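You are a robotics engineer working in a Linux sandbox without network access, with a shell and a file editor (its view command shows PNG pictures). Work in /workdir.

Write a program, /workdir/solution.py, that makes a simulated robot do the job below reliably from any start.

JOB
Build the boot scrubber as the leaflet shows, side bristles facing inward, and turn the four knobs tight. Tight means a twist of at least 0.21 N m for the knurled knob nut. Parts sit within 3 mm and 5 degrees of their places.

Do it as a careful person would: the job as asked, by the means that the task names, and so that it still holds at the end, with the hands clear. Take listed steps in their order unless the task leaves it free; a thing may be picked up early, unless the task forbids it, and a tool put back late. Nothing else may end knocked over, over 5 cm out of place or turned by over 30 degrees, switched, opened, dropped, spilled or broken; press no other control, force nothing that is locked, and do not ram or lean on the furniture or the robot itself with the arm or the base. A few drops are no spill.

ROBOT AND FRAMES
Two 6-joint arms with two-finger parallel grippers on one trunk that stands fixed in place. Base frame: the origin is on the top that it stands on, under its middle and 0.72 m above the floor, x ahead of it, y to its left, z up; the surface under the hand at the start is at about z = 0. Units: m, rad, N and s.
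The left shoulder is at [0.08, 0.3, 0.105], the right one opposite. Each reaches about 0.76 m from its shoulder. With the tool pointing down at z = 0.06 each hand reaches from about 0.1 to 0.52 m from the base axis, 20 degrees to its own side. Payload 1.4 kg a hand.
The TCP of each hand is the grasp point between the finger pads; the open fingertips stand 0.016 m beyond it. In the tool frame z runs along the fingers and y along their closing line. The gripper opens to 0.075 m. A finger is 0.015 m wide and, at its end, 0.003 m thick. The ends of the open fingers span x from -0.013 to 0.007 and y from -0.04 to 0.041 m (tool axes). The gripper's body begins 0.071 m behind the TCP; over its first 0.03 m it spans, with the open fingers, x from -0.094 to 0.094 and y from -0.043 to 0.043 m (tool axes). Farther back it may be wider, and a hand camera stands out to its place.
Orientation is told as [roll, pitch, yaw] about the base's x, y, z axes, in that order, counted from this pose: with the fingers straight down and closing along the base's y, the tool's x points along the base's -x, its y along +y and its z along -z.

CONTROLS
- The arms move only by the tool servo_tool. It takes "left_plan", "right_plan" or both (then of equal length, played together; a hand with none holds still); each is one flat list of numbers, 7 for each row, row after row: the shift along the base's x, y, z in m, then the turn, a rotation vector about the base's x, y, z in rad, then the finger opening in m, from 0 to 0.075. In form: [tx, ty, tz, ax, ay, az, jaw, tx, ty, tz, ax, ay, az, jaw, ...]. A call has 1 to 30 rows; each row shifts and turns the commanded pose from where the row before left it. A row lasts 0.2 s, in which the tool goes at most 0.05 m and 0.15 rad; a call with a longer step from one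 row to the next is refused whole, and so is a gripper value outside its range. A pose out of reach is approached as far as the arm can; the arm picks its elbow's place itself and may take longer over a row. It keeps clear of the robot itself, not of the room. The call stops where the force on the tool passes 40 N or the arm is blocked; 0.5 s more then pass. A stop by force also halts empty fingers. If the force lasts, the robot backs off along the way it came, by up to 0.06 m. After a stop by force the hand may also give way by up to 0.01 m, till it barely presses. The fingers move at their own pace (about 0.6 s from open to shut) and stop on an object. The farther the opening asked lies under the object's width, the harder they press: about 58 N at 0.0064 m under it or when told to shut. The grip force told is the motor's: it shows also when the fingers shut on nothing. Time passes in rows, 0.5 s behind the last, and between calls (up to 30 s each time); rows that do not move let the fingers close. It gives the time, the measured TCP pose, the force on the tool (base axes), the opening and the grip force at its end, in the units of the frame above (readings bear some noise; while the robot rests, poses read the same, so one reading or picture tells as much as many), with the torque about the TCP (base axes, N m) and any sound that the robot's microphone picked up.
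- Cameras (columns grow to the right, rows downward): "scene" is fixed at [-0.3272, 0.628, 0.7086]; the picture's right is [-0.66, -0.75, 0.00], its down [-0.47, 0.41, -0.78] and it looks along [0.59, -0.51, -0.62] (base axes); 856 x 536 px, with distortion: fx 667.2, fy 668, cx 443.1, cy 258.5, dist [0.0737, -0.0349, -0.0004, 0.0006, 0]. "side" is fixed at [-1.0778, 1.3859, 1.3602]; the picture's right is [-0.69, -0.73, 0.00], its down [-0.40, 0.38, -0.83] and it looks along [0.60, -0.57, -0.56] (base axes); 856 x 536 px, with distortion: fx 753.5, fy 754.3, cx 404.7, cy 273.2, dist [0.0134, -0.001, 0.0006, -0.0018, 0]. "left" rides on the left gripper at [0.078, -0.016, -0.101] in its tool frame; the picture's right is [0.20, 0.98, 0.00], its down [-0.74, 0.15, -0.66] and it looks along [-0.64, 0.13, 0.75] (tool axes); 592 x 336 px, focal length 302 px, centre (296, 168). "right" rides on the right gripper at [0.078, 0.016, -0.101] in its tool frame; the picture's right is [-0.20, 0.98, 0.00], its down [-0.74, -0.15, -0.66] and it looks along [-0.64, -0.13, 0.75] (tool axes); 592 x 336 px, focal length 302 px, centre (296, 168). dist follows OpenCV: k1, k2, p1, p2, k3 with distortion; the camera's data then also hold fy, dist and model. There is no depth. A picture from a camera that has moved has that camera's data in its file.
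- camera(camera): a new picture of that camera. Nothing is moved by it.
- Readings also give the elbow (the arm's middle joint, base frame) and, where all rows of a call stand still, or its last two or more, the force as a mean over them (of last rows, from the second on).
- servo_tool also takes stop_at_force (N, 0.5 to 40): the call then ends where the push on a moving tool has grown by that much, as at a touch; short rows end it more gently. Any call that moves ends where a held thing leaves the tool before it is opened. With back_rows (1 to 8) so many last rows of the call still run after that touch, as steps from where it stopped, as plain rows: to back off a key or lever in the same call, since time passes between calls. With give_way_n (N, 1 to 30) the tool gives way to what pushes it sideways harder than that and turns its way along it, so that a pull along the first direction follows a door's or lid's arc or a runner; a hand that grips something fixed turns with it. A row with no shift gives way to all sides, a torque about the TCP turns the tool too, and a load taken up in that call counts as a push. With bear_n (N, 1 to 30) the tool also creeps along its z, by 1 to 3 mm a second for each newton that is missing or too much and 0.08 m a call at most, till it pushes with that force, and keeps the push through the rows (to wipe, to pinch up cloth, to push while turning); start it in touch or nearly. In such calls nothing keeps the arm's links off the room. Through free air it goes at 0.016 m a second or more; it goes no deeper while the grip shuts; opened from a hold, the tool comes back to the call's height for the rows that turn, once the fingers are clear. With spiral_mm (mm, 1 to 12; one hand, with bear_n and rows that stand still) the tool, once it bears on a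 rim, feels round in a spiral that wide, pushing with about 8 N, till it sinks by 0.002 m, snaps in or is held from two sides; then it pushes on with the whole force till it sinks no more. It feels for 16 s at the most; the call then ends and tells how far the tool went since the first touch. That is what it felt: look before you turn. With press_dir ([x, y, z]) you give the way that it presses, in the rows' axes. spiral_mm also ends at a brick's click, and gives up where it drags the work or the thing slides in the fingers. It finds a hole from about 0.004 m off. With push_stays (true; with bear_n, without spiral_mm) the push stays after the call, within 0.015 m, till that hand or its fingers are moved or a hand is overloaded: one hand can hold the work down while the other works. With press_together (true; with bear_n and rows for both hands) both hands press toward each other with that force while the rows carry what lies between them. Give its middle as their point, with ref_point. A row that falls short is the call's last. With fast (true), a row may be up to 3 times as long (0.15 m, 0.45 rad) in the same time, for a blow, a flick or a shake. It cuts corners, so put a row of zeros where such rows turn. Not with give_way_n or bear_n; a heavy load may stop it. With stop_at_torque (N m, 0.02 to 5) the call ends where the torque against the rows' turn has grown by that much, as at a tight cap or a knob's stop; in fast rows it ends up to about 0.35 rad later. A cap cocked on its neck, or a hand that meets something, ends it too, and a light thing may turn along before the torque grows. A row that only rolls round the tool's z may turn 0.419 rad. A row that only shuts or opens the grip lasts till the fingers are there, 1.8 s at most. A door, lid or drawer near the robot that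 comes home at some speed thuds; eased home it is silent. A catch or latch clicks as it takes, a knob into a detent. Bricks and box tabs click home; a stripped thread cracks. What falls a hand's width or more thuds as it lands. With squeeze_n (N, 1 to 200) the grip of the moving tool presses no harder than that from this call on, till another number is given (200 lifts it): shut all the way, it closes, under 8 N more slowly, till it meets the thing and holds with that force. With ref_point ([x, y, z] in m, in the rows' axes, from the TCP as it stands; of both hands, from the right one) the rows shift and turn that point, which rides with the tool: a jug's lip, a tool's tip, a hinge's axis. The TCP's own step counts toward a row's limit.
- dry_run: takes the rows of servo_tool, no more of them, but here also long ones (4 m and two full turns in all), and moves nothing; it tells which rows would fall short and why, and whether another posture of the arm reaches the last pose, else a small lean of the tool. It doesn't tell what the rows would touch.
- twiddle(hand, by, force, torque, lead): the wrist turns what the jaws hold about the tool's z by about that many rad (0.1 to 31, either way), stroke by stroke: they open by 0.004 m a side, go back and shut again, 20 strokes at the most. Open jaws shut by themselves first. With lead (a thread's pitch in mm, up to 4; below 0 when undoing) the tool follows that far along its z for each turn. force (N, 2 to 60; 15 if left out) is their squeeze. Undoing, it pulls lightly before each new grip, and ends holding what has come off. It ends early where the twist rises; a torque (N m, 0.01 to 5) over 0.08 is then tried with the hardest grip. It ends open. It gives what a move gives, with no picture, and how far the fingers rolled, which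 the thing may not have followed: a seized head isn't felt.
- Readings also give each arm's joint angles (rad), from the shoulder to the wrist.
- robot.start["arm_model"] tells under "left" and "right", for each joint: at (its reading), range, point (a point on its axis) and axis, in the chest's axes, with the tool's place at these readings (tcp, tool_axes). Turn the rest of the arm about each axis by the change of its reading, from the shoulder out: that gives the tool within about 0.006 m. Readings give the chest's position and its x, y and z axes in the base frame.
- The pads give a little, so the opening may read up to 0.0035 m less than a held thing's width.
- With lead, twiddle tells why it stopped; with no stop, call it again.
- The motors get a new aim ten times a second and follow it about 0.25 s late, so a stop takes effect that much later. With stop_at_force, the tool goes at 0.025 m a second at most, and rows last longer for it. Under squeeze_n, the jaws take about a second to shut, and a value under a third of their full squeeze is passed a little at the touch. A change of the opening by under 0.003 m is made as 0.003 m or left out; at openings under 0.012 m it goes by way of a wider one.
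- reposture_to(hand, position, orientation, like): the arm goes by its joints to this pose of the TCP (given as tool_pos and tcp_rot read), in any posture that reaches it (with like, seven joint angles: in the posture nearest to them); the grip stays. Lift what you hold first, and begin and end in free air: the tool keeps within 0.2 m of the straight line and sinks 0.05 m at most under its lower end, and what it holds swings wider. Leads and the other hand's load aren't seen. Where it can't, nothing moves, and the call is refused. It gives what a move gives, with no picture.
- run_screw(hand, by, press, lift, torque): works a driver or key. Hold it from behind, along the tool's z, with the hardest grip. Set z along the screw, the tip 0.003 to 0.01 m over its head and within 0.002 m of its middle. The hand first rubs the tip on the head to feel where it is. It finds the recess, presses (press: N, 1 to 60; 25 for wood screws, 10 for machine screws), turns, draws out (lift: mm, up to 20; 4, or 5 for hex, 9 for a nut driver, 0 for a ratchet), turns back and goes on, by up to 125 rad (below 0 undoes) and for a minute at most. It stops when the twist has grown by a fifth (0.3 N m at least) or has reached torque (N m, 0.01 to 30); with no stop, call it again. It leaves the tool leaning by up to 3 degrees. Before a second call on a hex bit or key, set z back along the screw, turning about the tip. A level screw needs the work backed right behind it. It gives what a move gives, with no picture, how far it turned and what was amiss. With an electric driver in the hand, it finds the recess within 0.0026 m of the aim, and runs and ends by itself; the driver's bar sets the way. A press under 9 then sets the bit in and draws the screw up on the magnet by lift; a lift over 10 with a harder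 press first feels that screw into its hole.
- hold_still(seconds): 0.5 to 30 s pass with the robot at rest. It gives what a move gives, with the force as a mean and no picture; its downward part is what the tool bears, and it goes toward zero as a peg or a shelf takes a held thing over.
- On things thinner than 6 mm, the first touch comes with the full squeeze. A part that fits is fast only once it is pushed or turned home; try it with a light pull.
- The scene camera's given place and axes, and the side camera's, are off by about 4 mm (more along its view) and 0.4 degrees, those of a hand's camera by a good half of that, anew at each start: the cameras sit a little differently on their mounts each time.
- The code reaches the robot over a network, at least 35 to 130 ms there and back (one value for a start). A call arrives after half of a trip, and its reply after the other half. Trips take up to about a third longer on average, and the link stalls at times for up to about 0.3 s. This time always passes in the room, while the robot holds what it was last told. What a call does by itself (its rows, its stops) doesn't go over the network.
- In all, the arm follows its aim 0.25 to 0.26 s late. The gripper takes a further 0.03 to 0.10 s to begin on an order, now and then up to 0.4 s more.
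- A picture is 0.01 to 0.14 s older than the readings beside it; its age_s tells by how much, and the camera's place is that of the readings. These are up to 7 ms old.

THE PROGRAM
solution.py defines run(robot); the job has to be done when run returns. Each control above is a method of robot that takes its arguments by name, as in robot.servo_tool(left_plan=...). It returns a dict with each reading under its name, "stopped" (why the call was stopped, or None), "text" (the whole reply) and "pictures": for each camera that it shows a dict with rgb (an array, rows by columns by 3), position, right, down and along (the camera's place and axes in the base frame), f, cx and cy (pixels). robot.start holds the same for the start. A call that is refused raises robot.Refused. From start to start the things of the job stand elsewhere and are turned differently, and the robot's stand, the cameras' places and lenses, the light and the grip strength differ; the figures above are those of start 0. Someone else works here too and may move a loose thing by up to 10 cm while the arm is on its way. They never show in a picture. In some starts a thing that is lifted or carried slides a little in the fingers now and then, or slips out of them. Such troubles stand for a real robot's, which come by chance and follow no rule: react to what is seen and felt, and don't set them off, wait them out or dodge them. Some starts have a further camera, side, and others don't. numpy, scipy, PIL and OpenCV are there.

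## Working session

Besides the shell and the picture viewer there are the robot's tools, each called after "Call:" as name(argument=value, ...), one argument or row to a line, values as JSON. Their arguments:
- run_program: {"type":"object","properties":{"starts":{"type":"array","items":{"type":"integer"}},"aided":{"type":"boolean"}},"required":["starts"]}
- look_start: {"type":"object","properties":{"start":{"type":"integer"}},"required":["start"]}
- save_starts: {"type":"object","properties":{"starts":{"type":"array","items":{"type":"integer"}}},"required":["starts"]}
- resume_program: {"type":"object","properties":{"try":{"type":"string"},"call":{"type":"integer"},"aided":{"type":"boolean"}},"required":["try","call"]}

Start 0 reads:
clock: 0.0
left_tool_pos: [0.3975, 0.2969, 0.1122]
left_tcp_rot: [-0.003, 0.021, 0.0]
left_wrist_force: [0.3, 0.6, 0.3]
left_wrist_torque: [-0.01, 0.01, -0.01]
left_opening: 0.0749
left_finger_force: 0.1
left_joint angles: [0.007, 0.449, 0.0, 1.328, 1.386, 1.566, 0.005]
left_elbow: [0.1939, 0.2991, 0.3431]
right_tool_pos: [0.3981, -0.297, 0.1194]
right_tcp_rot: [0.003, 0.026, 0.004]
right_wrist_force: [1.1, 0.6, -1.4]
right_wrist_torque: [0.02, 0.02, -0.03]
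right_opening: 0.0749
right_finger_force: 0.1
right_joint angles: [0.007, 0.459, 0.0, 1.286, 1.424, 1.567, 0.003]
right_elbow: [0.197, -0.2991, 0.342]
chest position: [0.0001, 0.0001, 0.1051]
chest axes: [[1.0, 0.0, 0.0], [0.0, 1.0, 0.0], [0.0, 0.0, 1.0]]
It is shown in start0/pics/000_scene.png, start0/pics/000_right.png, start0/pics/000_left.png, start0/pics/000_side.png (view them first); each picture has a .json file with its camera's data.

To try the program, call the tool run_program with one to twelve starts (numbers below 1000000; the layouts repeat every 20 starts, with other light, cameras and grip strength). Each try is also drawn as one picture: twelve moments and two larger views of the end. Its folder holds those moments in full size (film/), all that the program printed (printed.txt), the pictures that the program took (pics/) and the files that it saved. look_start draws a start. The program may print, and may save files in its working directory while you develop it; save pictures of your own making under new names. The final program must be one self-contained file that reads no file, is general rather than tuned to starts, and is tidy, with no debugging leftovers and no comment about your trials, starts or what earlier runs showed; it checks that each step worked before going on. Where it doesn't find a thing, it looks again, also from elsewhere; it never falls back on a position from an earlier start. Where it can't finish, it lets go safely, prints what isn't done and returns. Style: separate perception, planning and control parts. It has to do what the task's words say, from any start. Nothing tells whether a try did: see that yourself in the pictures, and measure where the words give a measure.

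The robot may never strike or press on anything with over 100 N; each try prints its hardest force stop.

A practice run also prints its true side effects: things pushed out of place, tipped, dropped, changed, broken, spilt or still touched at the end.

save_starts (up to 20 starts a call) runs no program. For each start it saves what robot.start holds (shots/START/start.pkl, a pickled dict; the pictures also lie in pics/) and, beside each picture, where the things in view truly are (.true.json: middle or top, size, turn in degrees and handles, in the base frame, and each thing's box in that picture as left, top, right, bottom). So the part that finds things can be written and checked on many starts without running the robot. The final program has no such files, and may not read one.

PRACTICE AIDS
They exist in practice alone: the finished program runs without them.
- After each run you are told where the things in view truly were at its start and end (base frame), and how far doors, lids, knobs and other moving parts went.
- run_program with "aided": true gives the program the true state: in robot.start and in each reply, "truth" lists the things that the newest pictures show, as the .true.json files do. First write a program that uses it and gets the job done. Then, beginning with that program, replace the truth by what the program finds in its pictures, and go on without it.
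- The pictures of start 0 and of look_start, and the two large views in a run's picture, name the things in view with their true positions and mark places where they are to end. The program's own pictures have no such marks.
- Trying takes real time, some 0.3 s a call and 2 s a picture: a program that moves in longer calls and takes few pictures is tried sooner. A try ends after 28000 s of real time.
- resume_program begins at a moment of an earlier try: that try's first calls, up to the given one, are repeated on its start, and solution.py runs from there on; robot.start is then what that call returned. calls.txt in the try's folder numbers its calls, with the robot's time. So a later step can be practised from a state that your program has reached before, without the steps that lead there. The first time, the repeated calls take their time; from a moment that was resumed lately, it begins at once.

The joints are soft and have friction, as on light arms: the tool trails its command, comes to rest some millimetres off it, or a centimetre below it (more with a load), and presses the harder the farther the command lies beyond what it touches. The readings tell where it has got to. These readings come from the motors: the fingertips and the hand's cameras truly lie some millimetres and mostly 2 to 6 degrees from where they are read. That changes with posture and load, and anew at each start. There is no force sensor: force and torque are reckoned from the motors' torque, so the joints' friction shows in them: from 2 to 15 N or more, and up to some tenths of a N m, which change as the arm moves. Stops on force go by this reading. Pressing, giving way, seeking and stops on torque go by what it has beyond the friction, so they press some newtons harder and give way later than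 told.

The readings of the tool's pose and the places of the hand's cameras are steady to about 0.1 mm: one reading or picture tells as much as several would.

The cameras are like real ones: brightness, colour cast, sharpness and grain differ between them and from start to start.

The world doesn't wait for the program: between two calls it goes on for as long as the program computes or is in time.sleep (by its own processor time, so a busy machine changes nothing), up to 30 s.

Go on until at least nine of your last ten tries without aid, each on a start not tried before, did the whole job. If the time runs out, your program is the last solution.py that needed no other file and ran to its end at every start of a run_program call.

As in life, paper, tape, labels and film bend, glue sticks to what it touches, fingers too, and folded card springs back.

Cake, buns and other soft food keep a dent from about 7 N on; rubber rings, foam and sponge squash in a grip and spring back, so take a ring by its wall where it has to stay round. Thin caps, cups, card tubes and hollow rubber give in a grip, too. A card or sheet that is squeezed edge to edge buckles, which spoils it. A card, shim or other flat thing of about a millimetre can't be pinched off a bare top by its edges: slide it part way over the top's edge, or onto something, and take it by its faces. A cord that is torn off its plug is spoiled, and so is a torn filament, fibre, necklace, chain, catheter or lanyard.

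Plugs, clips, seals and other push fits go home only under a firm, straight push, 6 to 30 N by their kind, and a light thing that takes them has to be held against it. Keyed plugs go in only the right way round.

```bash
cd /workdir; ls -laR . | head -60; nproc; free -g; python3 -c "import cv2, scipy, numpy; print(cv2.__version__, scipy.__version__, numpy.__version__)"; python3 --version
```

```text
.:
total 16
drwxr-xr-x  4 agent agent 4096 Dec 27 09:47 .
drwxr-xr-x 22 root  root  4096 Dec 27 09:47 ..
drwxr-xr-x  2 agent agent 4096 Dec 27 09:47 pics
drwxr-xr-x  3 agent agent 4096 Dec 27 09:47 start0

./pics:
total 8
drwxr-xr-x 2 agent agent 4096 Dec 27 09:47 .
drwxr-xr-x 4 agent agent 4096 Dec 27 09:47 ..

./start0:
total 12
drwxr-xr-x 3 agent agent 4096 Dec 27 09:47 .
drwxr-xr-x 4 agent agent 4096 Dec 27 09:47 ..
drwxr-xr-x 2 agent agent 4096 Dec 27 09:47 pics

./start0/pics:
total 1948
drwxr-xr-x 2 agent agent   4096 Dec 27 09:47 .
drwxr-xr-x 3 agent agent   4096 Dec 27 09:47 ..
-rw-r--r-- 1 agent agent    198 Jan  1  1970 000_left.json
-rw-r--r-- 1 agent agent 286906 Jan  1  1970 000_left.png
-rw-r--r-- 1 agent agent    199 Jan  1  1970 000_right.json
-rw-r--r-- 1 agent agent 306874 Jan  1  1970 000_right.png
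-rw-r--r-- 1 agent agent    275 Jan  1  1970 000_scene.json
-rw-r--r-- 1 agent agent 717503 Jan  1  1970 000_scene.png
-rw-r--r-- 1 agent agent    278 Jan  1  1970 000_side.json
-rw-r--r-- 1 agent agent 647442 Jan  1  1970 000_side.png
2
               total        used        free      shared  buff/cache   available
Mem:               3           0           3           0           0           3
Swap:              0           0           0
4.12.0 1.16.1 2.3.5
Python 3.13.15
```

View /workdir/start0/pics/000_scene.png

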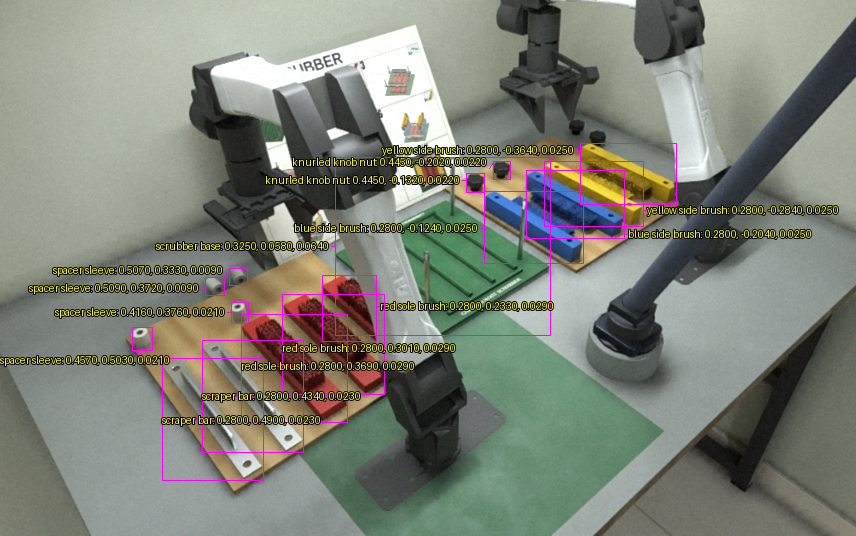

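View /workdir/start0/pics/000_right.png

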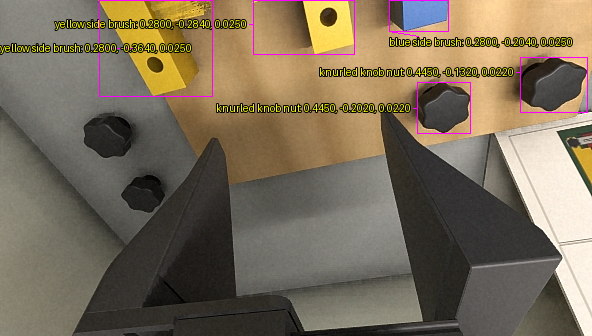

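View /workdir/start0/pics/000_left.png

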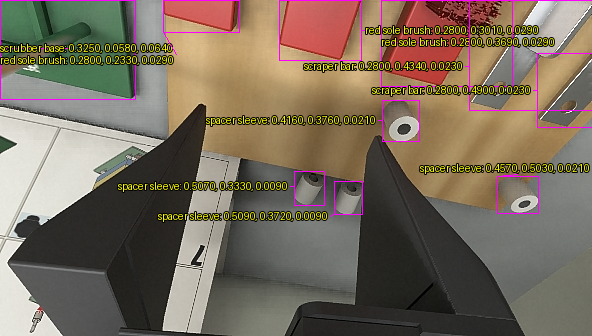

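View /workdir/start0/pics/000_side.png

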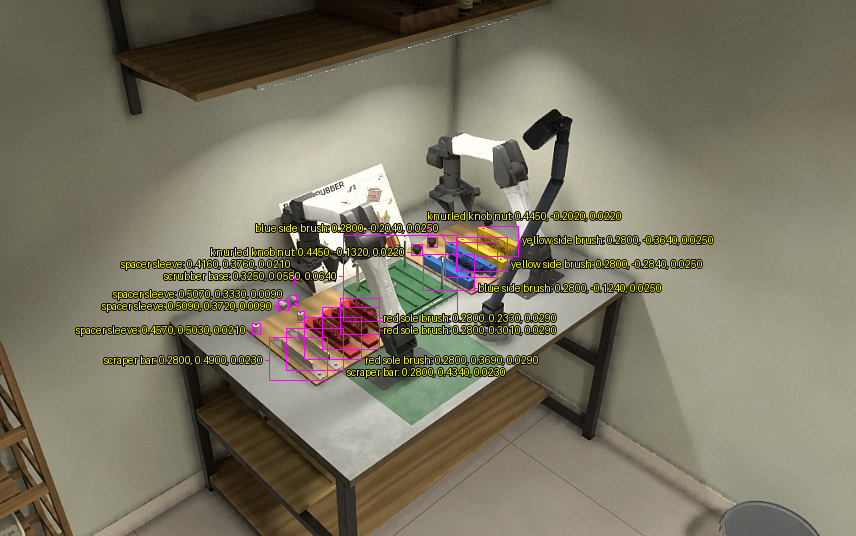

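Call:
save_starts(
  starts=[0,1,2,3,4,5,6,7,8,9,10,11,12,13,14,15,16,17,18,19],
)

```text
shots/0: start.pkl, pics/000_scene.true.json, pics/000_right.true.json, pics/000_left.true.json, pics/000_side.true.json
shots/1: start.pkl, pics/000_scene.true.json, pics/000_right.true.json, pics/000_left.true.json, pics/000_side.true.json
shots/2: start.pkl, pics/000_scene.true.json, pics/000_right.true.json, pics/000_left.true.json, pics/000_side.true.json
shots/3: start.pkl, pics/000_scene.true.json, pics/000_right.true.json, pics/000_left.true.json, pics/000_side.true.json
shots/4: start.pkl, pics/000_scene.true.json, pics/000_right.true.json, pics/000_left.true.json, pics/000_side.true.json
shots/5: start.pkl, pics/000_scene.true.json, pics/000_right.true.json, pics/000_left.true.json, pics/000_side.true.json
shots/6: start.pkl, pics/000_scene.true.json, pics/000_right.true.json, pics/000_left.true.json, pics/000_side.true.json
shots/7: start.pkl, pics/000_scene.true.json, pics/000_right.true.json, pics/000_left.true.json, pics/000_side.true.json
shots/8: start.pkl, pics/000_scene.true.json, pics/000_right.true.json, pics/000_left.true.json, pics/000_side.true.json
shots/9: start.pkl, pics/000_scene.true.json, pics/000_right.true.json, pics/000_left.true.json, pics/000_side.true.json
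shots/10: start.pkl, pics/000_scene.true.json, pics/000_right.true.json, pics/000_left.true.json, pics/000_side.true.json
shots/11: start.pkl, pics/000_scene.true.json, pics/000_right.true.json, pics/000_left.true.json, pics/000_side.true.json
shots/12: start.pkl, pics/000_scene.true.json, pics/000_right.true.json, pics/000_left.true.json, pics/000_side.true.json
shots/13: start.pkl, pics/000_scene.true.json, pics/000_right.true.json, pics/000_left.true.json, pics/000_side.true.json
shots/14: start.pkl, pics/000_scene.true.json, pics/000_right.true.json, pics/000_left.true.json, pics/000_side.true.json
shots/15: start.pkl, pics/000_scene.true.json, pics/000_right.true.json, pics/000_left.true.json, pics/000_side.true.json
shots/16: start.pkl, pics/000_scene.true.json, pics/000_right.true.json, pics/000_left.true.json, pics/000_side.true.json
shots/17: start.pkl, pics/000_scene.true.json, pics/000_right.true.json, pics/000_left.true.json, pics/000_side.true.json
shots/18: start.pkl, pics/000_scene.true.json, pics/000_right.true.json, pics/000_left.true.json, pics/000_side.true.json
shots/19: start.pkl, pics/000_scene.true.json, pics/000_right.true.json, pics/000_left.true.json, pics/000_side.true.json
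```

```bash
cd /workdir; cat start0/pics/*.json; ls -R shots | head -50
```

```text
{"position": [0.3214, 0.2807, 0.2153], "right": [-0.2024, 0.9793, 0.0009], "down": [0.7517, 0.1548, 0.6409], "along": [0.6276, 0.1304, -0.7675], "f": 301.6, "cx": 296.0, "cy": 168.0, "age_s": 0.049}{"position": [0.3226, -0.2815, 0.2222], "right": [0.2001, 0.9798, -0.0005], "down": [0.7561, -0.1541, 0.636], "along": [0.623, -0.1276, -0.7718], "f": 301.6, "cx": 296.0, "cy": 168.0, "age_s": 0.034}{"position": [-0.3272, 0.628, 0.7086], "right": [-0.6569, -0.754, 0.0], "down": [-0.4706, 0.41, -0.7813], "along": [0.5891, -0.5133, -0.6241], "f": 667.2, "cx": 443.1, "cy": 258.5, "fy": 668.0, "dist": [0.0737, -0.0349, -0.0004, 0.0006, 0], "model": "radial", "age_s": 0.066}{"position": [-1.0778, 1.3859, 1.3602], "right": [-0.6879, -0.7258, 0.0], "down": [-0.4045, 0.3834, -0.8303], "along": [0.6027, -0.5712, -0.5573], "f": 753.5, "cx": 404.7, "cy": 273.2, "fy": 754.3, "dist": [0.0134, -0.001, 0.0006, -0.0018, 0], "model": "radial", "age_s": 0.101}shots:
0
1
10
11
12
13
14
15
16
17
18
19
2
3
4
5
6
7
8
9

shots/0:
pics
start.pkl

shots/0/pics:
000_left.json
000_left.png
000_left.true.json
000_right.json
000_right.png
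000_right.true.json
000_scene.json
000_scene.png
000_scene.true.json
000_side.json
000_side.png
000_side.true.json

shots/1:
pics
start.pkl

shots/1/pics:
000_left.json
000_left.png
000_left.true.json
000_right.json
000_right.png
```

```bash
cd /workdir; cat shots/0/pics/000_scene.true.json; echo; python3 -c "
import pickle
d=pickle.load(open('shots/0/start.pkl','rb'))
for k,v in d.items():
    if k=='pictures':
        for c,p in v.items(): print(c,{a:(b if a!='rgb' else b.shape) for a,b in p.items()})
    else: print(k,':',v)
"
```

```text
{"time_s": 0.0, "things": [{"name": "scrubber base", "centre": [0.325, 0.058, 0.064], "size": [0.25, 0.26, 0.128], "yaw": -90.0, "tilt": 0, "foot_top_z": [0.0, 0.129], "box": [335, 157, 550, 335]}, {"name": "red sole brush", "centre": [0.28, 0.233, 0.029], "size": [0.04, 0.21, 0.04], "yaw": -90.0, "tilt": 0, "foot_top_z": [0.009, 0.049], "box": [322, 275, 376, 341]}, {"name": "red sole brush", "centre": [0.28, 0.301, 0.029], "size": [0.04, 0.21, 0.04], "yaw": -90.0, "tilt": 0, "foot_top_z": [0.009, 0.049], "box": [282, 294, 384, 394]}, {"name": "red sole brush", "centre": [0.28, 0.369, 0.029], "size": [0.04, 0.21, 0.04], "yaw": -90.0, "tilt": 0, "foot_top_z": [0.009, 0.049], "box": [241, 314, 347, 422]}, {"name": "scraper bar", "centre": [0.28, 0.434, 0.023], "size": [0.228, 0.024, 0.028], "yaw": 0.0, "tilt": 0, "foot_top_z": [0.009, 0.037], "box": [202, 340, 303, 452]}, {"name": "scraper bar", "centre": [0.28, 0.49, 0.023], "size": [0.228, 0.024, 0.028], "yaw": 0.0, "tilt": 0, "foot_top_z": [0.009, 0.037], "box": [162, 358, 263, 480]}, {"name": "spacer sleeve", "centre": [0.509, 0.372, 0.009], "size": [0.02, 0.02, 0.024], "yaw": 93.0, "tilt": 90, "foot_top_z": [-0.004, 0.022], "box": [205, 277, 224, 295]}, {"name": "spacer sleeve",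 "centre": [0.507, 0.333, 0.009], "size": [0.02, 0.02, 0.024], "yaw": -98.0, "tilt": 90, "foot_top_z": [-0.004, 0.022], "box": [229, 268, 247, 285]}, {"name": "spacer sleeve", "centre": [0.416, 0.376, 0.021], "size": [0.02, 0.02, 0.024], "yaw": 26.0, "tilt": 0, "foot_top_z": [0.009, 0.033], "box": [231, 302, 248, 323]}, {"name": "spacer sleeve", "centre": [0.457, 0.503, 0.021], "size": [0.02, 0.02, 0.024], "yaw": -119.0, "tilt": 0, "foot_top_z": [0.009, 0.033], "box": [132, 327, 152, 350]}, {"name": "blue side brush", "centre": [0.28, -0.124, 0.025], "size": [0.052, 0.206, 0.032], "yaw": -90.0, "tilt": 0, "foot_top_z": [0.009, 0.041], "box": [484, 191, 583, 263]}, {"name": "blue side brush", "centre": [0.28, -0.204, 0.025], "size": [0.052, 0.206, 0.032], "yaw": 90.0, "tilt": 0, "foot_top_z": [0.009, 0.041], "box": [526, 170, 624, 238]}, {"name": "yellow side brush", "centre": [0.28, -0.284, 0.025], "size": [0.052, 0.206, 0.032], "yaw": -90.0, "tilt": 0, "foot_top_z": [0.009, 0.041], "box": [544, 161, 643, 226]}, {"name": "yellow side brush", "centre": [0.28, -0.364, 0.025], "size": [0.052, 0.206, 0.032], "yaw": 90.0, "tilt": 0, "foot_top_z": [0.009, 0.041], "box": [580, 143, 676, 204]}, {"name": "knurled knob nut", "centre": [0.445, -0.132, 0.022], "size": [0.033, 0.033, 0.026], "yaw": -90.0, "tilt": 0, "foot_top_z": [0.009, 0.035], "box": [466, 173, 484, 192]}, {"name": "knurled knob nut", "centre": [0.445, -0.202, 0.022], "size": [0.033, 0.033, 0.026], "yaw": -90.0, "tilt": 0, "foot_top_z": [0.009, 0.035], "box": [493, 161, 510, 179]}]}
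stopped : None
text : clock: 0.0
left_tool_pos: [0.3975, 0.2969, 0.1122]
left_tcp_rot: [-0.003, 0.021, 0.0]
left_wrist_force: [0.3, 0.6, 0.3]
left_wrist_torque: [-0.01, 0.01, -0.01]
left_opening: 0.0749
left_finger_force: 0.1
left_joint angles: [0.007, 0.449, 0.0, 1.328, 1.386, 1.566, 0.005]
left_elbow: [0.1939, 0.2991, 0.3431]
right_tool_pos: [0.3981, -0.297, 0.1194]
right_tcp_rot: [0.003, 0.026, 0.004]
right_wrist_force: [1.1, 0.6, -1.4]
right_wrist_torque: [0.02, 0.02, -0.03]
right_opening: 0.0749
right_finger_force: 0.1
right_joint angles: [0.007, 0.459, 0.0, 1.286, 1.424, 1.567, 0.003]
right_elbow: [0.197, -0.2991, 0.342]
chest position: [0.0001, 0.0001, 0.1051]
chest axes: [[1.0, 0.0, 0.0], [0.0, 1.0, 0.0], [0.0, 0.0, 1.0]]
clock : 0.0
left_tool_pos : [0.3975, 0.2969, 0.1122]
left_tcp_rot : [-0.003, 0.021, 0.0]
left_wrist_force : [0.3, 0.6, 0.3]
left_wrist_torque : [-0.01, 0.01, -0.01]
left_opening : 0.0749
left_finger_force : 0.1
left_joint angles : [0.007, 0.449, 0.0, 1.328, 1.386, 1.566, 0.005]
left_elbow : [0.1939, 0.2991, 0.3431]
right_tool_pos : [0.3981, -0.297, 0.1194]
right_tcp_rot : [0.003, 0.026, 0.004]
right_wrist_force : [1.1, 0.6, -1.4]
right_wrist_torque : [0.02, 0.02, -0.03]
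right_opening : 0.0749
right_finger_force : 0.1
right_joint angles : [0.007, 0.459, 0.0, 1.286, 1.424, 1.567, 0.003]
right_elbow : [0.197, -0.2991, 0.342]
chest position : [0.0001, 0.0001, 0.1051]
chest axes : [[1.0, 0.0, 0.0], [0.0, 1.0, 0.0], [0.0, 0.0, 1.0]]
scene {'position': array([-0.3272,  0.628 ,  0.7086]), 'right': array([-0.6569, -0.754 ,  0.    ]), 'down': array([-0.4706,  0.41  , -0.7813]), 'along': array([ 0.5891, -0.5133, -0.6241]), 'f': 667.2, 'cx': 443.1, 'cy': 258.5, 'fy': 668.0, 'dist': array([ 0.0737, -0.0349, -0.0004,  0.0006,  0.    ]), 'model': 'radial', 'age_s': 0.066, 'rgb': (536, 856, 3)}
right {'position': array([ 0.3226, -0.2815,  0.2222]), 'right': array([ 2.001e-01,  9.798e-01, -5.000e-04]), 'down': array([ 0.7561, -0.1541,  0.636 ]), 'along': array([ 0.623 , -0.1276, -0.7718]), 'f': 301.6, 'cx': 296.0, 'cy': 168.0, 'age_s': 0.034, 'rgb': (336, 592, 3)}
left {'position': array([0.3214, 0.2807, 0.2153]), 'right': array([-2.024e-01,  9.793e-01,  9.000e-04]), 'down': array([0.7517, 0.1548, 0.6409]), 'along': array([ 0.6276,  0.1304, -0.7675]), 'f': 301.6, 'cx': 296.0, 'cy': 168.0, 'age_s': 0.049, 'rgb': (336, 592, 3)}
side {'position': array([-1.0778,  1.3859,  1.3602]), 'right': array([-0.6879, -0.7258,  0.    ]), 'down': array([-0.4045,  0.3834, -0.8303]), 'along': array([ 0.6027, -0.5712, -0.5573]), 'f': 753.5, 'cx': 404.7, 'cy': 273.2, 'fy': 754.3, 'dist': array([ 0.0134, -0.001 ,  0.0006, -0.0018,  0.    ]), 'model': 'radial', 'age_s': 0.101, 'rgb': (536, 856, 3)}
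arm_model : {'left': {'at': [0.00628, 0.44803, 0.0, 1.32872, 1.38544, 1.56643, 0.00541], 'range': [[-2.58309, 3.01942], [-1.53589, 2.05949], [0.0, 0.0], [0.03491, 3.05433], [-1.53589, 1.53589], [0.03491, 3.10669], [-2.05949, 2.05949]], 'point': [[0.06, 0.3, -0.0409], [0.08, 0.2999, 0.0], [0.08, 0.2999, 0.0], [0.1944, 0.2991, 0.238], [0.4465, 0.2976, 0.2466], [0.4844, 0.2974, 0.1718], [0.4442, 0.2974, 0.1373]], 'axis': [[0.0, 0.0, -1.0], [0.0062, 1.0, 0.0], [0.0, 0.0, 0.0], [0.0062, 1.0, 0.0], [0.0062, 1.0, 0.0], [0.9998, -0.0062, -0.0208], [0.0208, 0.0043, 0.9998]], 'slides': [False, False, False, False, False, False, False], 'tcp': [0.3975, 0.2969, 0.0072], 'tool_axes': [[-0.9998, 0.0008, 0.0208], [0.0007, 1.0, -0.0043], [-0.0208, -0.0043, -0.9998]]}, 'right': {'at': [0.00663, 0.45902, 0.0, 1.28631, 1.42332, 1.56661, 0.00367], 'range': [[-2.58309, 3.01942], [-1.53589, 2.05949], [0.0, 0.0], [0.03491, 3.05433], [-1.53589, 1.53589], [0.03491, 3.10669], [-2.05949, 2.05949]], 'point': [[0.06, -0.3, -0.0409], [0.08, -0.2998, 0.0], [0.08, -0.2998, 0.0], [0.197, -0.2991, 0.2367], [0.4487, -0.2974, 0.2533], [0.4861, -0.2972, 0.1782], [0.4457, -0.2973, 0.144]], 'axis': [[0.0, 0.0, 1.0], [-0.0066, 1.0, 0.0], [0.0, 0.0, 0.0], [-0.0066, 1.0, 0.0], [-0.0066, 1.0, 0.0], [-0.9996, -0.0066, 0.027], [-0.027, 0.004, -0.9996]], 'slides': [False, False, False, False, False, False, False], 'tcp': [0.3982, -0.2969, 0.0143], 'tool_axes': [[-0.9996, -0.0029, 0.027], [-0.0028, 1.0, 0.0041], [-0.027, 0.004, -0.9996]]}}
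```

```bash
cd /workdir; mkdir -p v; python3 -c "
import cv2, numpy as np
for g in range(5):
    ims=[cv2.imread(f'shots/{i}/pics/000_scene.png') for i in range(g*4,g*4+4)]
    ims=[cv2.resize(i,(856,536)) for i in ims]
    cv2.imwrite(f'v/scenes{g}.png',np.vstack([np.hstack(ims[:2]),np.hstack(ims[2:])]))
"
```

```text
(no output)
```

View /workdir/v/scenes0.png

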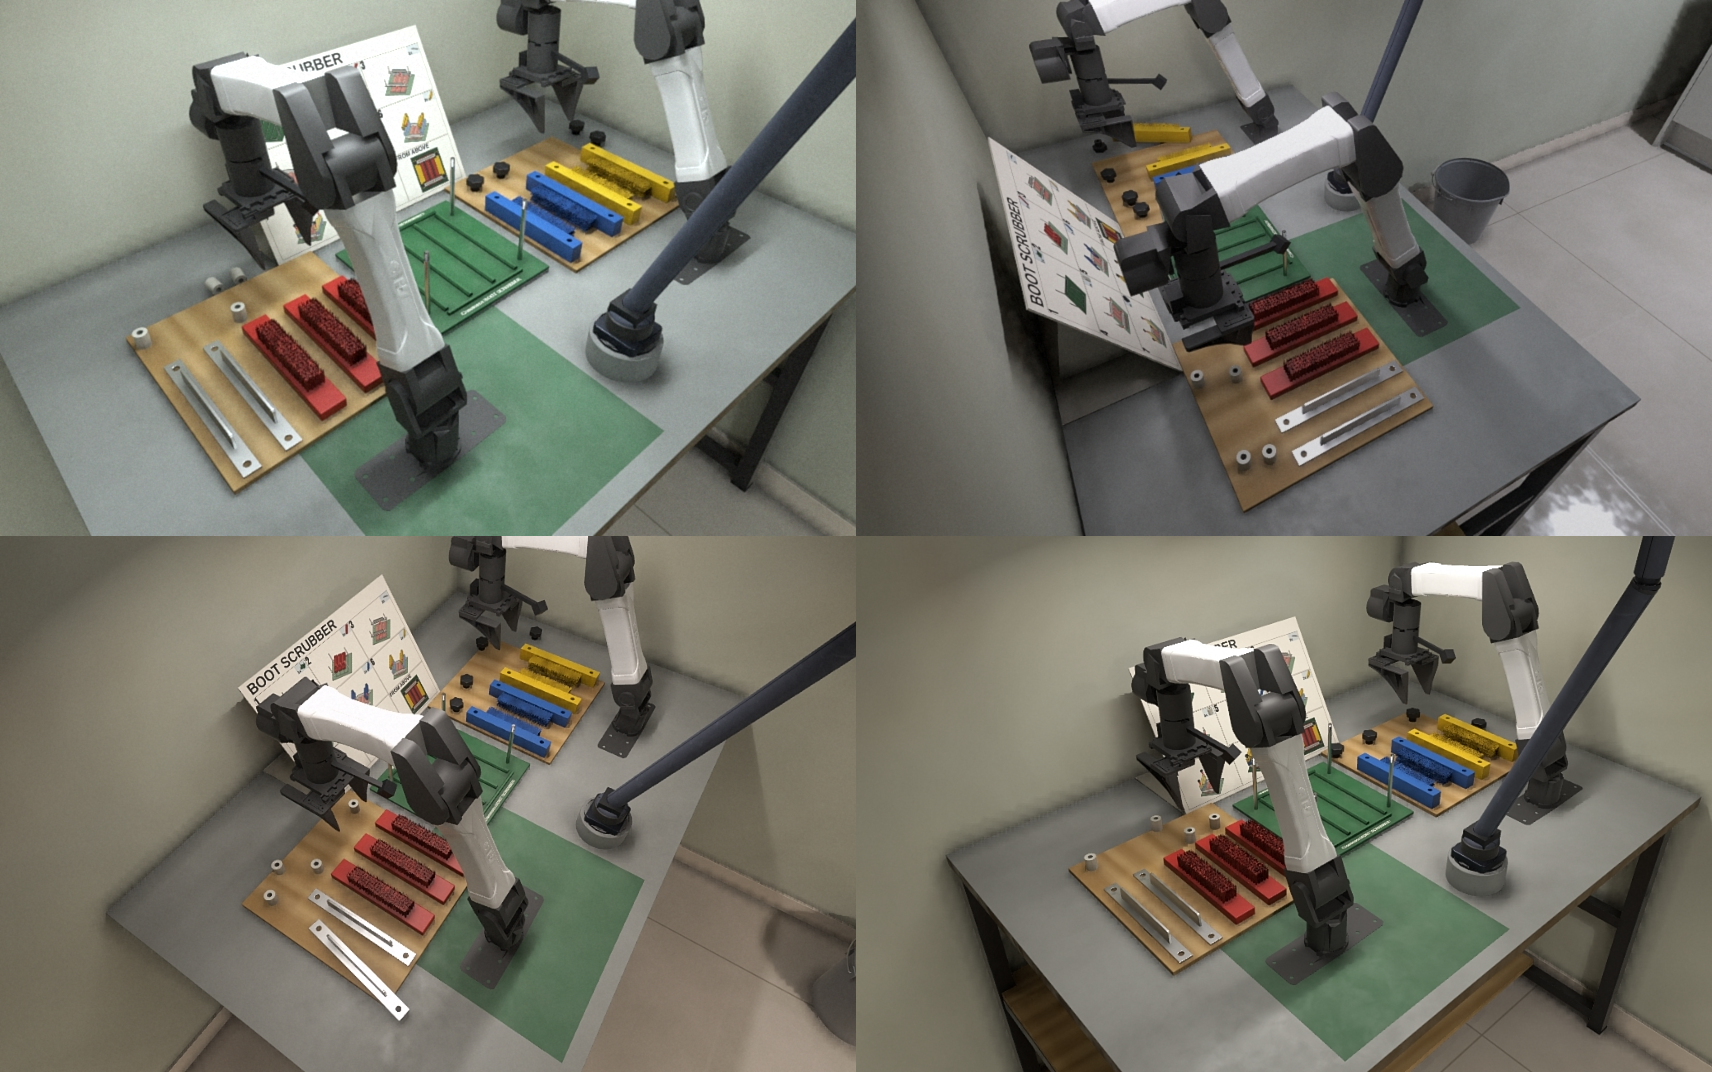

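View /workdir/v/scenes1.png

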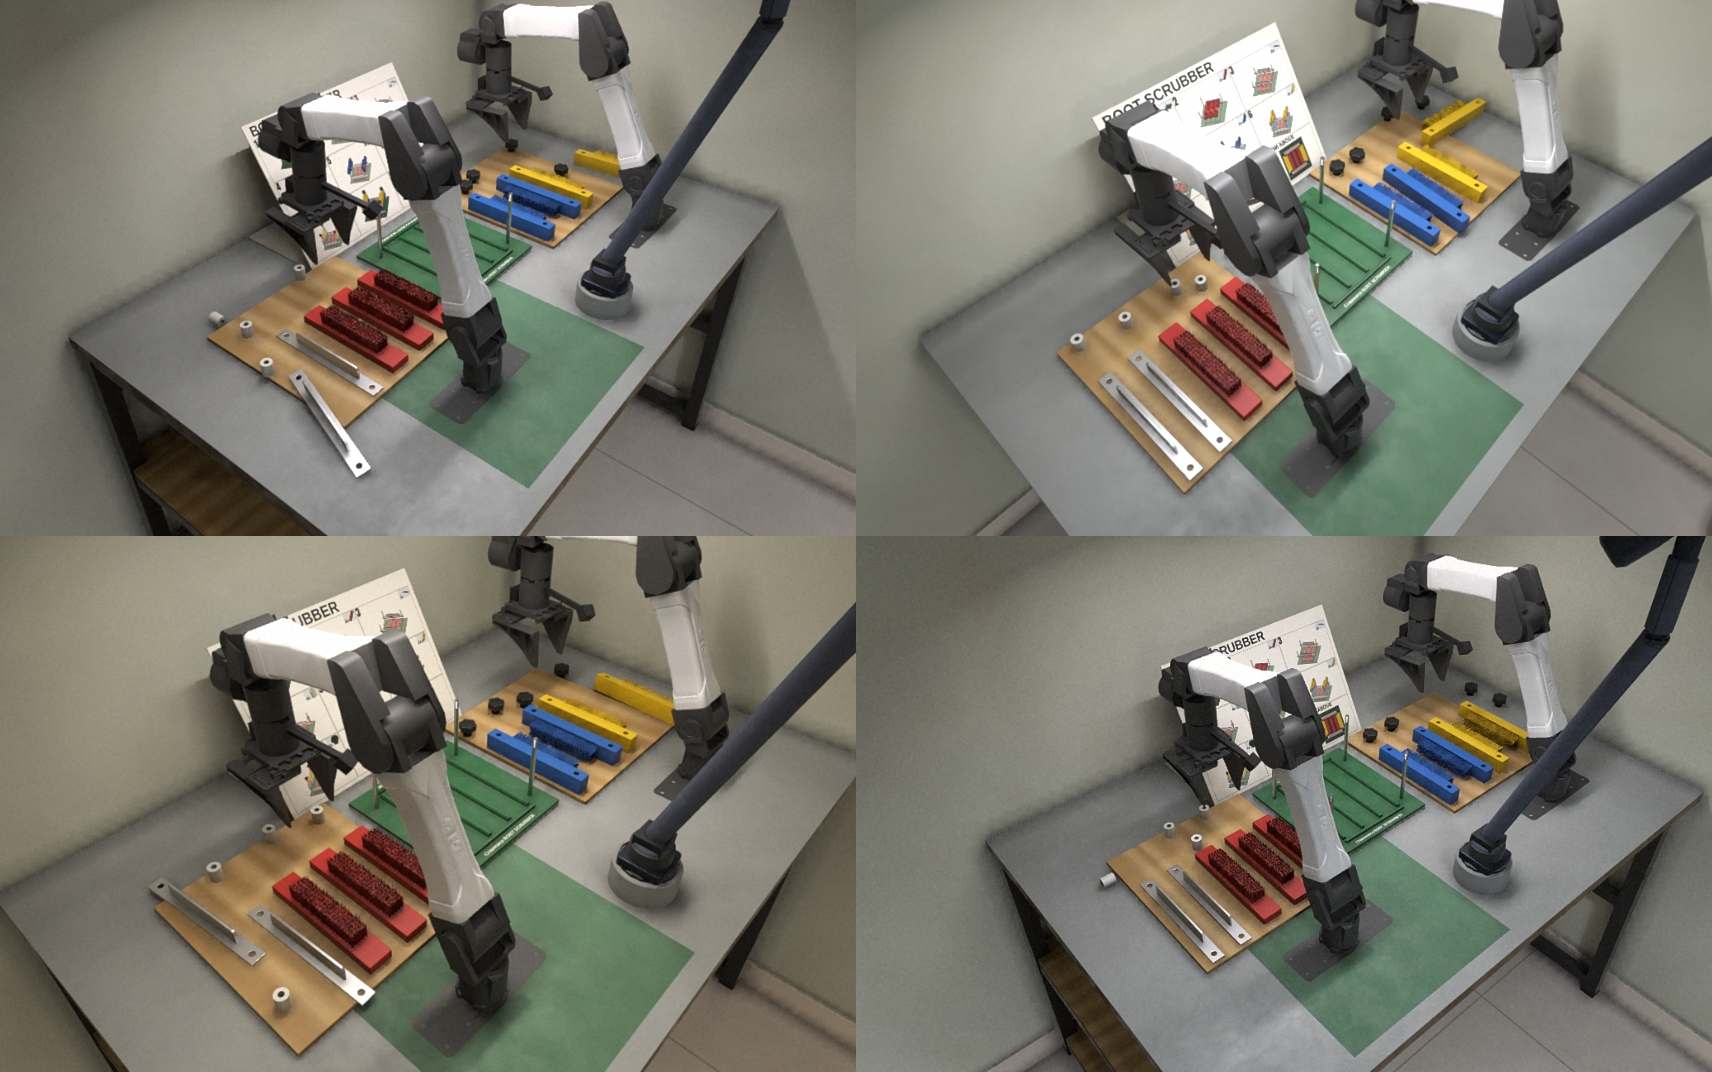

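```bash
cd /workdir; python3 -c "
import json,glob,pickle
for s in range(20):
    th={}
    for f in glob.glob(f'shots/{s}/pics/*.true.json'):
        for t in json.load(open(f))['things']:
            th[(t['name'],tuple(t['centre']))]=t
    d=pickle.load(open(f'shots/{s}/start.pkl','rb'))
    print('==',s,len(th),d['pictures']['scene']['position'],d['chest position'],d['left_tool_pos'],d['right_tool_pos'], list(d['pictures']))
    out={}
    for k,t in sorted(th.items()):
        out.setdefault(k[0],[]).append('(%d,%d,%d|%d%s)'%(*[round(1000*c) for c in k[1]],t['yaw'],' T%d'%t['tilt'] if t['tilt'] else ''))
    print('  ','; '.join(k.split()[0]+' '+''.join(v) for k,v in out.items()))
"
```

```text
== 0 16 [-0.3272  0.628   0.7086] [0.0001, 0.0001, 0.1051] [0.3975, 0.2969, 0.1122] [0.3981, -0.297, 0.1194] ['scene', 'right', 'left', 'side']
   blue (280,-204,25|90)(280,-124,25|-90); knurled (445,-202,22|-90)(445,-132,22|-90); red (280,233,29|-90)(280,301,29|-90)(280,369,29|-90); scraper (280,434,23|0)(280,490,23|0); scrubber (325,58,64|-90); spacer (416,376,21|26)(457,503,21|-119)(507,333,9|-98 T90)(509,372,9|93 T90); yellow (280,-364,25|90)(280,-284,25|-90)
== 1 16 [0.5387 0.762  0.7566] [0.0001, -0.0002, 0.105] [0.3943, 0.2972, 0.1211] [0.3989, -0.2967, 0.1264] ['scene', 'right', 'left', 'side']
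   blue (280,-204,25|90)(280,-124,25|-90); knurled (435,-150,22|15)(445,-202,22|-90); red (280,233,29|-90)(280,301,29|-90)(280,369,29|-90); scraper (280,434,23|0)(280,490,23|0); scrubber (325,58,64|-90); spacer (417,325,21|88)(426,470,21|81)(462,460,21|11)(475,304,21|105); yellow (280,-284,25|-90)(317,-447,21|-124 T5)
== 2 16 [-0.0295  0.6435  0.8942] [0.0, -0.0, 0.105] [0.3967, 0.2967, 0.1136] [0.3979, -0.2974, 0.1201] ['scene', 'right', 'left', 'side']
   blue (280,-204,25|90)(280,-124,25|-90); knurled (423,-119,22|163)(445,-202,22|-90); red (280,233,29|-90)(280,301,29|-90)(280,369,29|-90); scraper (239,494,23|171)(280,434,23|0); scrubber (325,58,64|-90); spacer (417,389,21|116)(445,243,21|-90)(445,482,21|34)(477,430,21|-166); yellow (280,-364,25|90)(280,-284,25|-90)
== 3 16 [-0.5349  0.8892  0.8259] [-0.0, 0.0001, 0.1048] [0.3967, 0.2968, 0.1138] [0.3977, -0.297, 0.1208] ['scene', 'right', 'left', 'side']
   blue (280,-204,25|90)(280,-124,25|-90); knurled (445,-202,22|-90)(452,-104,22|147); red (280,233,29|-90)(280,301,29|-90)(280,369,29|-90); scraper (280,434,23|0)(280,490,23|0); scrubber (325,58,64|-90); spacer (411,313,21|9)(416,253,21|-20)(462,486,21|-3)(485,338,21|168); yellow (280,-364,25|90)(280,-284,25|-90)
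== 4 16 [-0.4172  1.0234  0.8622] [-0.0, -0.0001, 0.1052] [0.3986, 0.2967, 0.118] [0.3982, -0.297, 0.1202] ['scene', 'right', 'left', 'side']
   blue (280,-204,25|90)(280,-124,25|-90); knurled (430,-152,22|166)(445,-202,22|-90); red (280,233,29|-90)(280,301,29|-90)(280,369,29|-90); scraper (189,526,22|162 T10)(280,434,23|0); scrubber (325,58,64|-90); spacer (338,512,21|159)(437,471,21|135)(487,302,21|155)(511,477,9|-88 T90); yellow (212,-472,16|-85)(280,-284,25|-90)
== 5 16 [-0.1621  0.6203  0.871 ] [-0.0002, 0.0001, 0.1051] [0.3988, 0.2972, 0.1159] [0.3977, -0.2971, 0.1205] ['scene', 'right', 'left', 'side']
   blue (258,-199,25|-95)(280,-124,25|-90); knurled (440,-191,22|176)(445,-132,22|-90); red (280,233,29|-90)(280,301,29|-90)(280,369,29|-90); scraper (280,434,23|0)(280,490,23|0); scrubber (325,58,64|-90); spacer (419,266,21|1)(445,303,21|-90)(450,405,21|129)(470,484,21|-43); yellow (280,-284,25|-90)(370,-432,23|-3 T4)
== 6 16 [-0.2398  0.6972  0.7494] [-0.0, -0.0, 0.1049] [0.3974, 0.2965, 0.1132] [0.3983, -0.2971, 0.12] ['scene', 'right', 'left', 'side']
   blue (280,-204,25|90)(280,-124,25|-90); knurled (437,-106,22|58)(445,-202,22|-90); red (280,233,29|-90)(280,301,29|-90)(280,369,29|-90); scraper (264,420,23|3)(415,482,23|5); scrubber (325,58,64|-90); spacer (224,490,21|-167)(458,244,21|-45)(471,426,21|179)(479,323,21|-35); yellow (247,-431,19|-96 T12)(280,-284,25|-90)
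== 7 16 [-0.5054  0.8681  0.9882] [0.0001, -0.0, 0.1051] [0.397, 0.2973, 0.1124] [0.398, -0.2971, 0.1189] ['scene', 'right', 'left', 'side']
   blue (263,-208,25|90)(263,-128,25|-90); knurled (428,-206,22|-90)(428,-136,22|-90); red (263,229,29|-90)(263,297,29|-90)(263,365,29|-90); scraper (263,430,23|0)(263,486,23|0); scrubber (325,58,64|-90); spacer (393,362,21|-79)(426,535,9|-2 T90)(456,301,21|104)(456,383,21|69); yellow (262,-368,25|90)(262,-288,25|-90)
== 8 16 [-0.5187  1.0266  0.7165] [0.0001, 0.0, 0.1049] [0.3964, 0.297, 0.1057] [0.3981, -0.2967, 0.1191] ['scene', 'right', 'left', 'side']
   blue (280,-204,25|90)(280,-124,25|-90); knurled (445,-202,22|-90)(445,-132,22|-90); red (280,233,29|-90)(280,301,29|-90)(280,369,29|-90); scraper (181,505,23|167)(280,434,23|0); scrubber (325,58,64|-90); spacer (479,445,21|49)(483,316,21|1)(489,395,21|77)(517,513,9|103 T90); yellow (261,-433,23|-29 T4)(280,-284,25|-90)
== 9 16 [-0.1455  0.4766  1.0351] [0.0001, 0.0, 0.105] [0.3966, 0.2968, 0.1148] [0.3957, -0.297, 0.1222] ['scene', 'right', 'left', 'side']
   blue (280,-204,25|90)(280,-124,25|-90); knurled (445,-202,22|-90)(445,-132,22|-90); red (235,367,29|85)(280,233,29|-90)(280,301,29|-90); scraper (261,524,22|-27 T8)(280,434,23|0); scrubber (325,58,64|-90); spacer (380,371,21|-128)(430,253,21|-134)(484,410,21|11)(487,467,21|-59); yellow (280,-284,25|-90)(289,-443,22|-155 T4)
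== 10 16 [-0.0636  0.6213  0.93  ] [-0.0, -0.0, 0.105] [0.3985, 0.297, 0.1124] [0.3977, -0.2969, 0.1208] ['scene', 'right', 'left', 'side']
   blue (280,-204,25|90)(280,-124,25|-90); knurled (442,-117,22|169)(445,-202,22|-90); red (280,233,29|-90)(280,301,29|-90)(280,369,29|-90); scraper (262,431,23|-175)(280,490,23|0); scrubber (325,58,64|-90); spacer (418,326,21|44)(449,219,21|65)(464,492,21|-13)(482,314,21|-14); yellow (280,-364,25|90)(280,-284,25|-90)
== 11 16 [0.4609 1.1084 0.9876] [-0.0002, 0.0, 0.105] [0.2337, 0.5002, 0.1227] [0.3981, -0.2974, 0.1213] ['scene', 'right', 'left', 'side']
   blue (280,-204,25|90)(280,-124,25|-90); knurled (445,-202,22|-90)(445,-132,22|-90); red (280,233,29|-90)(280,301,29|-90)(280,369,29|-90); scraper (280,434,23|0)(280,490,23|0); scrubber (325,58,64|-90); spacer (440,466,21|74)(441,324,21|-124)(478,504,21|31)(486,395,21|33); yellow (258,-398,25|110)(280,-284,25|-90)
== 12 16 [-0.1889  0.845   1.1745] [0.0002, 0.0001, 0.105] [0.3979, 0.2967, 0.1137] [0.3975, -0.2973, 0.1213] ['scene', 'right', 'left', 'side']
   blue (276,-205,25|90)(277,-125,25|-90); knurled (441,-204,22|-90)(450,-158,22|-90); red (279,232,29|-90)(279,300,29|-90)(280,368,29|-90); scraper (246,525,21|176 T24)(280,433,23|0); scrubber (325,58,64|-90); spacer (433,468,21|41)(459,244,21|-130)(483,312,21|60)(483,416,21|66); yellow (235,-421,23|-55 T12)(276,-285,25|-90)
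== 13 16 [0.2129 0.6077 0.9926] [-0.0001, -0.0001, 0.105] [0.3986, 0.2972, 0.1142] [0.3968, -0.297, 0.1219] ['scene', 'right', 'left', 'side']
   blue (280,-204,25|90)(280,-124,25|-90); knurled (421,-141,22|-5)(445,-202,22|-90); red (280,233,29|-90)(280,301,29|-90)(280,369,29|-90); scraper (193,511,23|6)(280,434,23|0); scrubber (325,58,64|-90); spacer (381,476,21|78)(420,254,21|111)(423,350,21|106)(511,381,9|90 T90); yellow (255,-398,25|61)(280,-284,25|-90)
== 14 16 [-0.3797  0.8247  1.0691] [-0.0, -0.0, 0.105] [0.3982, 0.2971, 0.1044] [0.3974, -0.2971, 0.122] ['scene', 'right', 'left', 'side']
   blue (261,-207,25|90)(262,-127,25|-90); knurled (432,-121,22|85)(435,-190,22|0); red (265,230,29|-90)(265,298,29|-90)(266,366,29|-90); scraper (266,431,23|0)(267,487,23|0); scrubber (325,58,64|-90); spacer (421,285,21|103)(430,239,21|-90)(431,410,21|89)(473,470,21|-109); yellow (260,-367,25|90)(260,-287,25|-90)
== 15 16 [-0.459   0.8763  0.9942] [-0.0, -0.0002, 0.105] [0.3951, 0.2972, 0.1149] [0.3973, -0.2974, 0.1216] ['scene', 'right', 'left', 'side']
   blue (272,-129,25|-89)(273,-209,25|91); knurled (434,-109,22|10)(438,-205,22|-89); red (267,364,29|-89)(268,228,29|-89)(268,296,29|-89); scraper (217,548,7|2 T113)(266,429,23|1); scrubber (325,58,64|-90); spacer (413,333,21|-94)(425,260,21|160)(435,510,21|-169)(505,462,9|-90 T90); yellow (216,-454,19|-77 T8)(274,-289,25|-89)
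== 16 16 [-0.0838  0.0043  0.6381] [0.0, -0.0001, 0.1052] [0.3971, 0.2968, 0.1238] [0.3975, -0.2976, 0.1204] ['scene', 'right', 'left', 'side']
   blue (330,-204,25|90)(330,-124,25|-90); knurled (487,-106,22|-54)(494,-180,22|-75); red (330,233,29|-90)(330,301,29|-90)(330,369,29|-90); scraper (330,434,23|0)(330,490,23|0); scrubber (375,58,64|-90); spacer (469,323,21|144)(495,243,21|-90)(526,465,21|-115)(533,315,21|-2); yellow (330,-364,25|90)(330,-284,25|-90)
== 17 16 [-0.5473  0.9089  0.9215] [0.0001, 0.0, 0.1052] [0.3977, 0.2967, 0.1224] [0.3969, -0.2967, 0.1216] ['scene', 'right', 'left', 'side']
   blue (280,-204,25|90)(280,-124,25|-90); knurled (438,-139,22|-105)(445,-202,22|-90); red (280,233,29|-90)(280,301,29|-90)(374,370,29|90); scraper (203,416,23|-180)(271,517,23|-146); scrubber (325,58,64|-90); spacer (422,477,21|-23)(441,241,21|-54)(471,471,21|-73)(504,321,9|88 T90); yellow (280,-284,25|-90)(366,-438,19|-103 T9)
== 18 16 [-0.2871  0.7112  1.2227] [-0.0001, 0.0001, 0.1049] [0.3953, 0.297, 0.1153] [0.3965, -0.2974, 0.1217] ['scene', 'right', 'left', 'side']
   blue (280,-204,25|90)(280,-124,25|-90); knurled (420,-200,22|-127)(428,-139,22|115); red (280,233,29|-90)(280,301,29|-90)(280,369,29|-90); scraper (280,434,23|0)(280,490,23|0); scrubber (325,58,64|-90); spacer (449,484,21|55)(467,338,21|-67)(489,380,21|-105)(505,490,9|-88 T90); yellow (280,-284,25|-90)(332,-432,20|-102 T10)
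== 19 16 [-0.0854  0.6758  0.859 ] [0.0001, -0.0002, 0.105] [0.3971, 0.2967, 0.1136] [0.3975, -0.297, 0.1207] ['scene', 'right', 'left', 'side']
   blue (280,-204,25|90)(280,-124,25|-90); knurled (445,-202,22|-90)(445,-132,22|-90); red (280,233,29|-90)(280,301,29|-90)(280,369,29|-90); scraper (280,434,23|0)(321,502,23|16); scrubber (325,58,64|-90); spacer (425,271,21|-135)(464,316,21|86)(468,515,21|71)(473,413,21|106); yellow (280,-284,25|-90)(440,-435,16|85)
```

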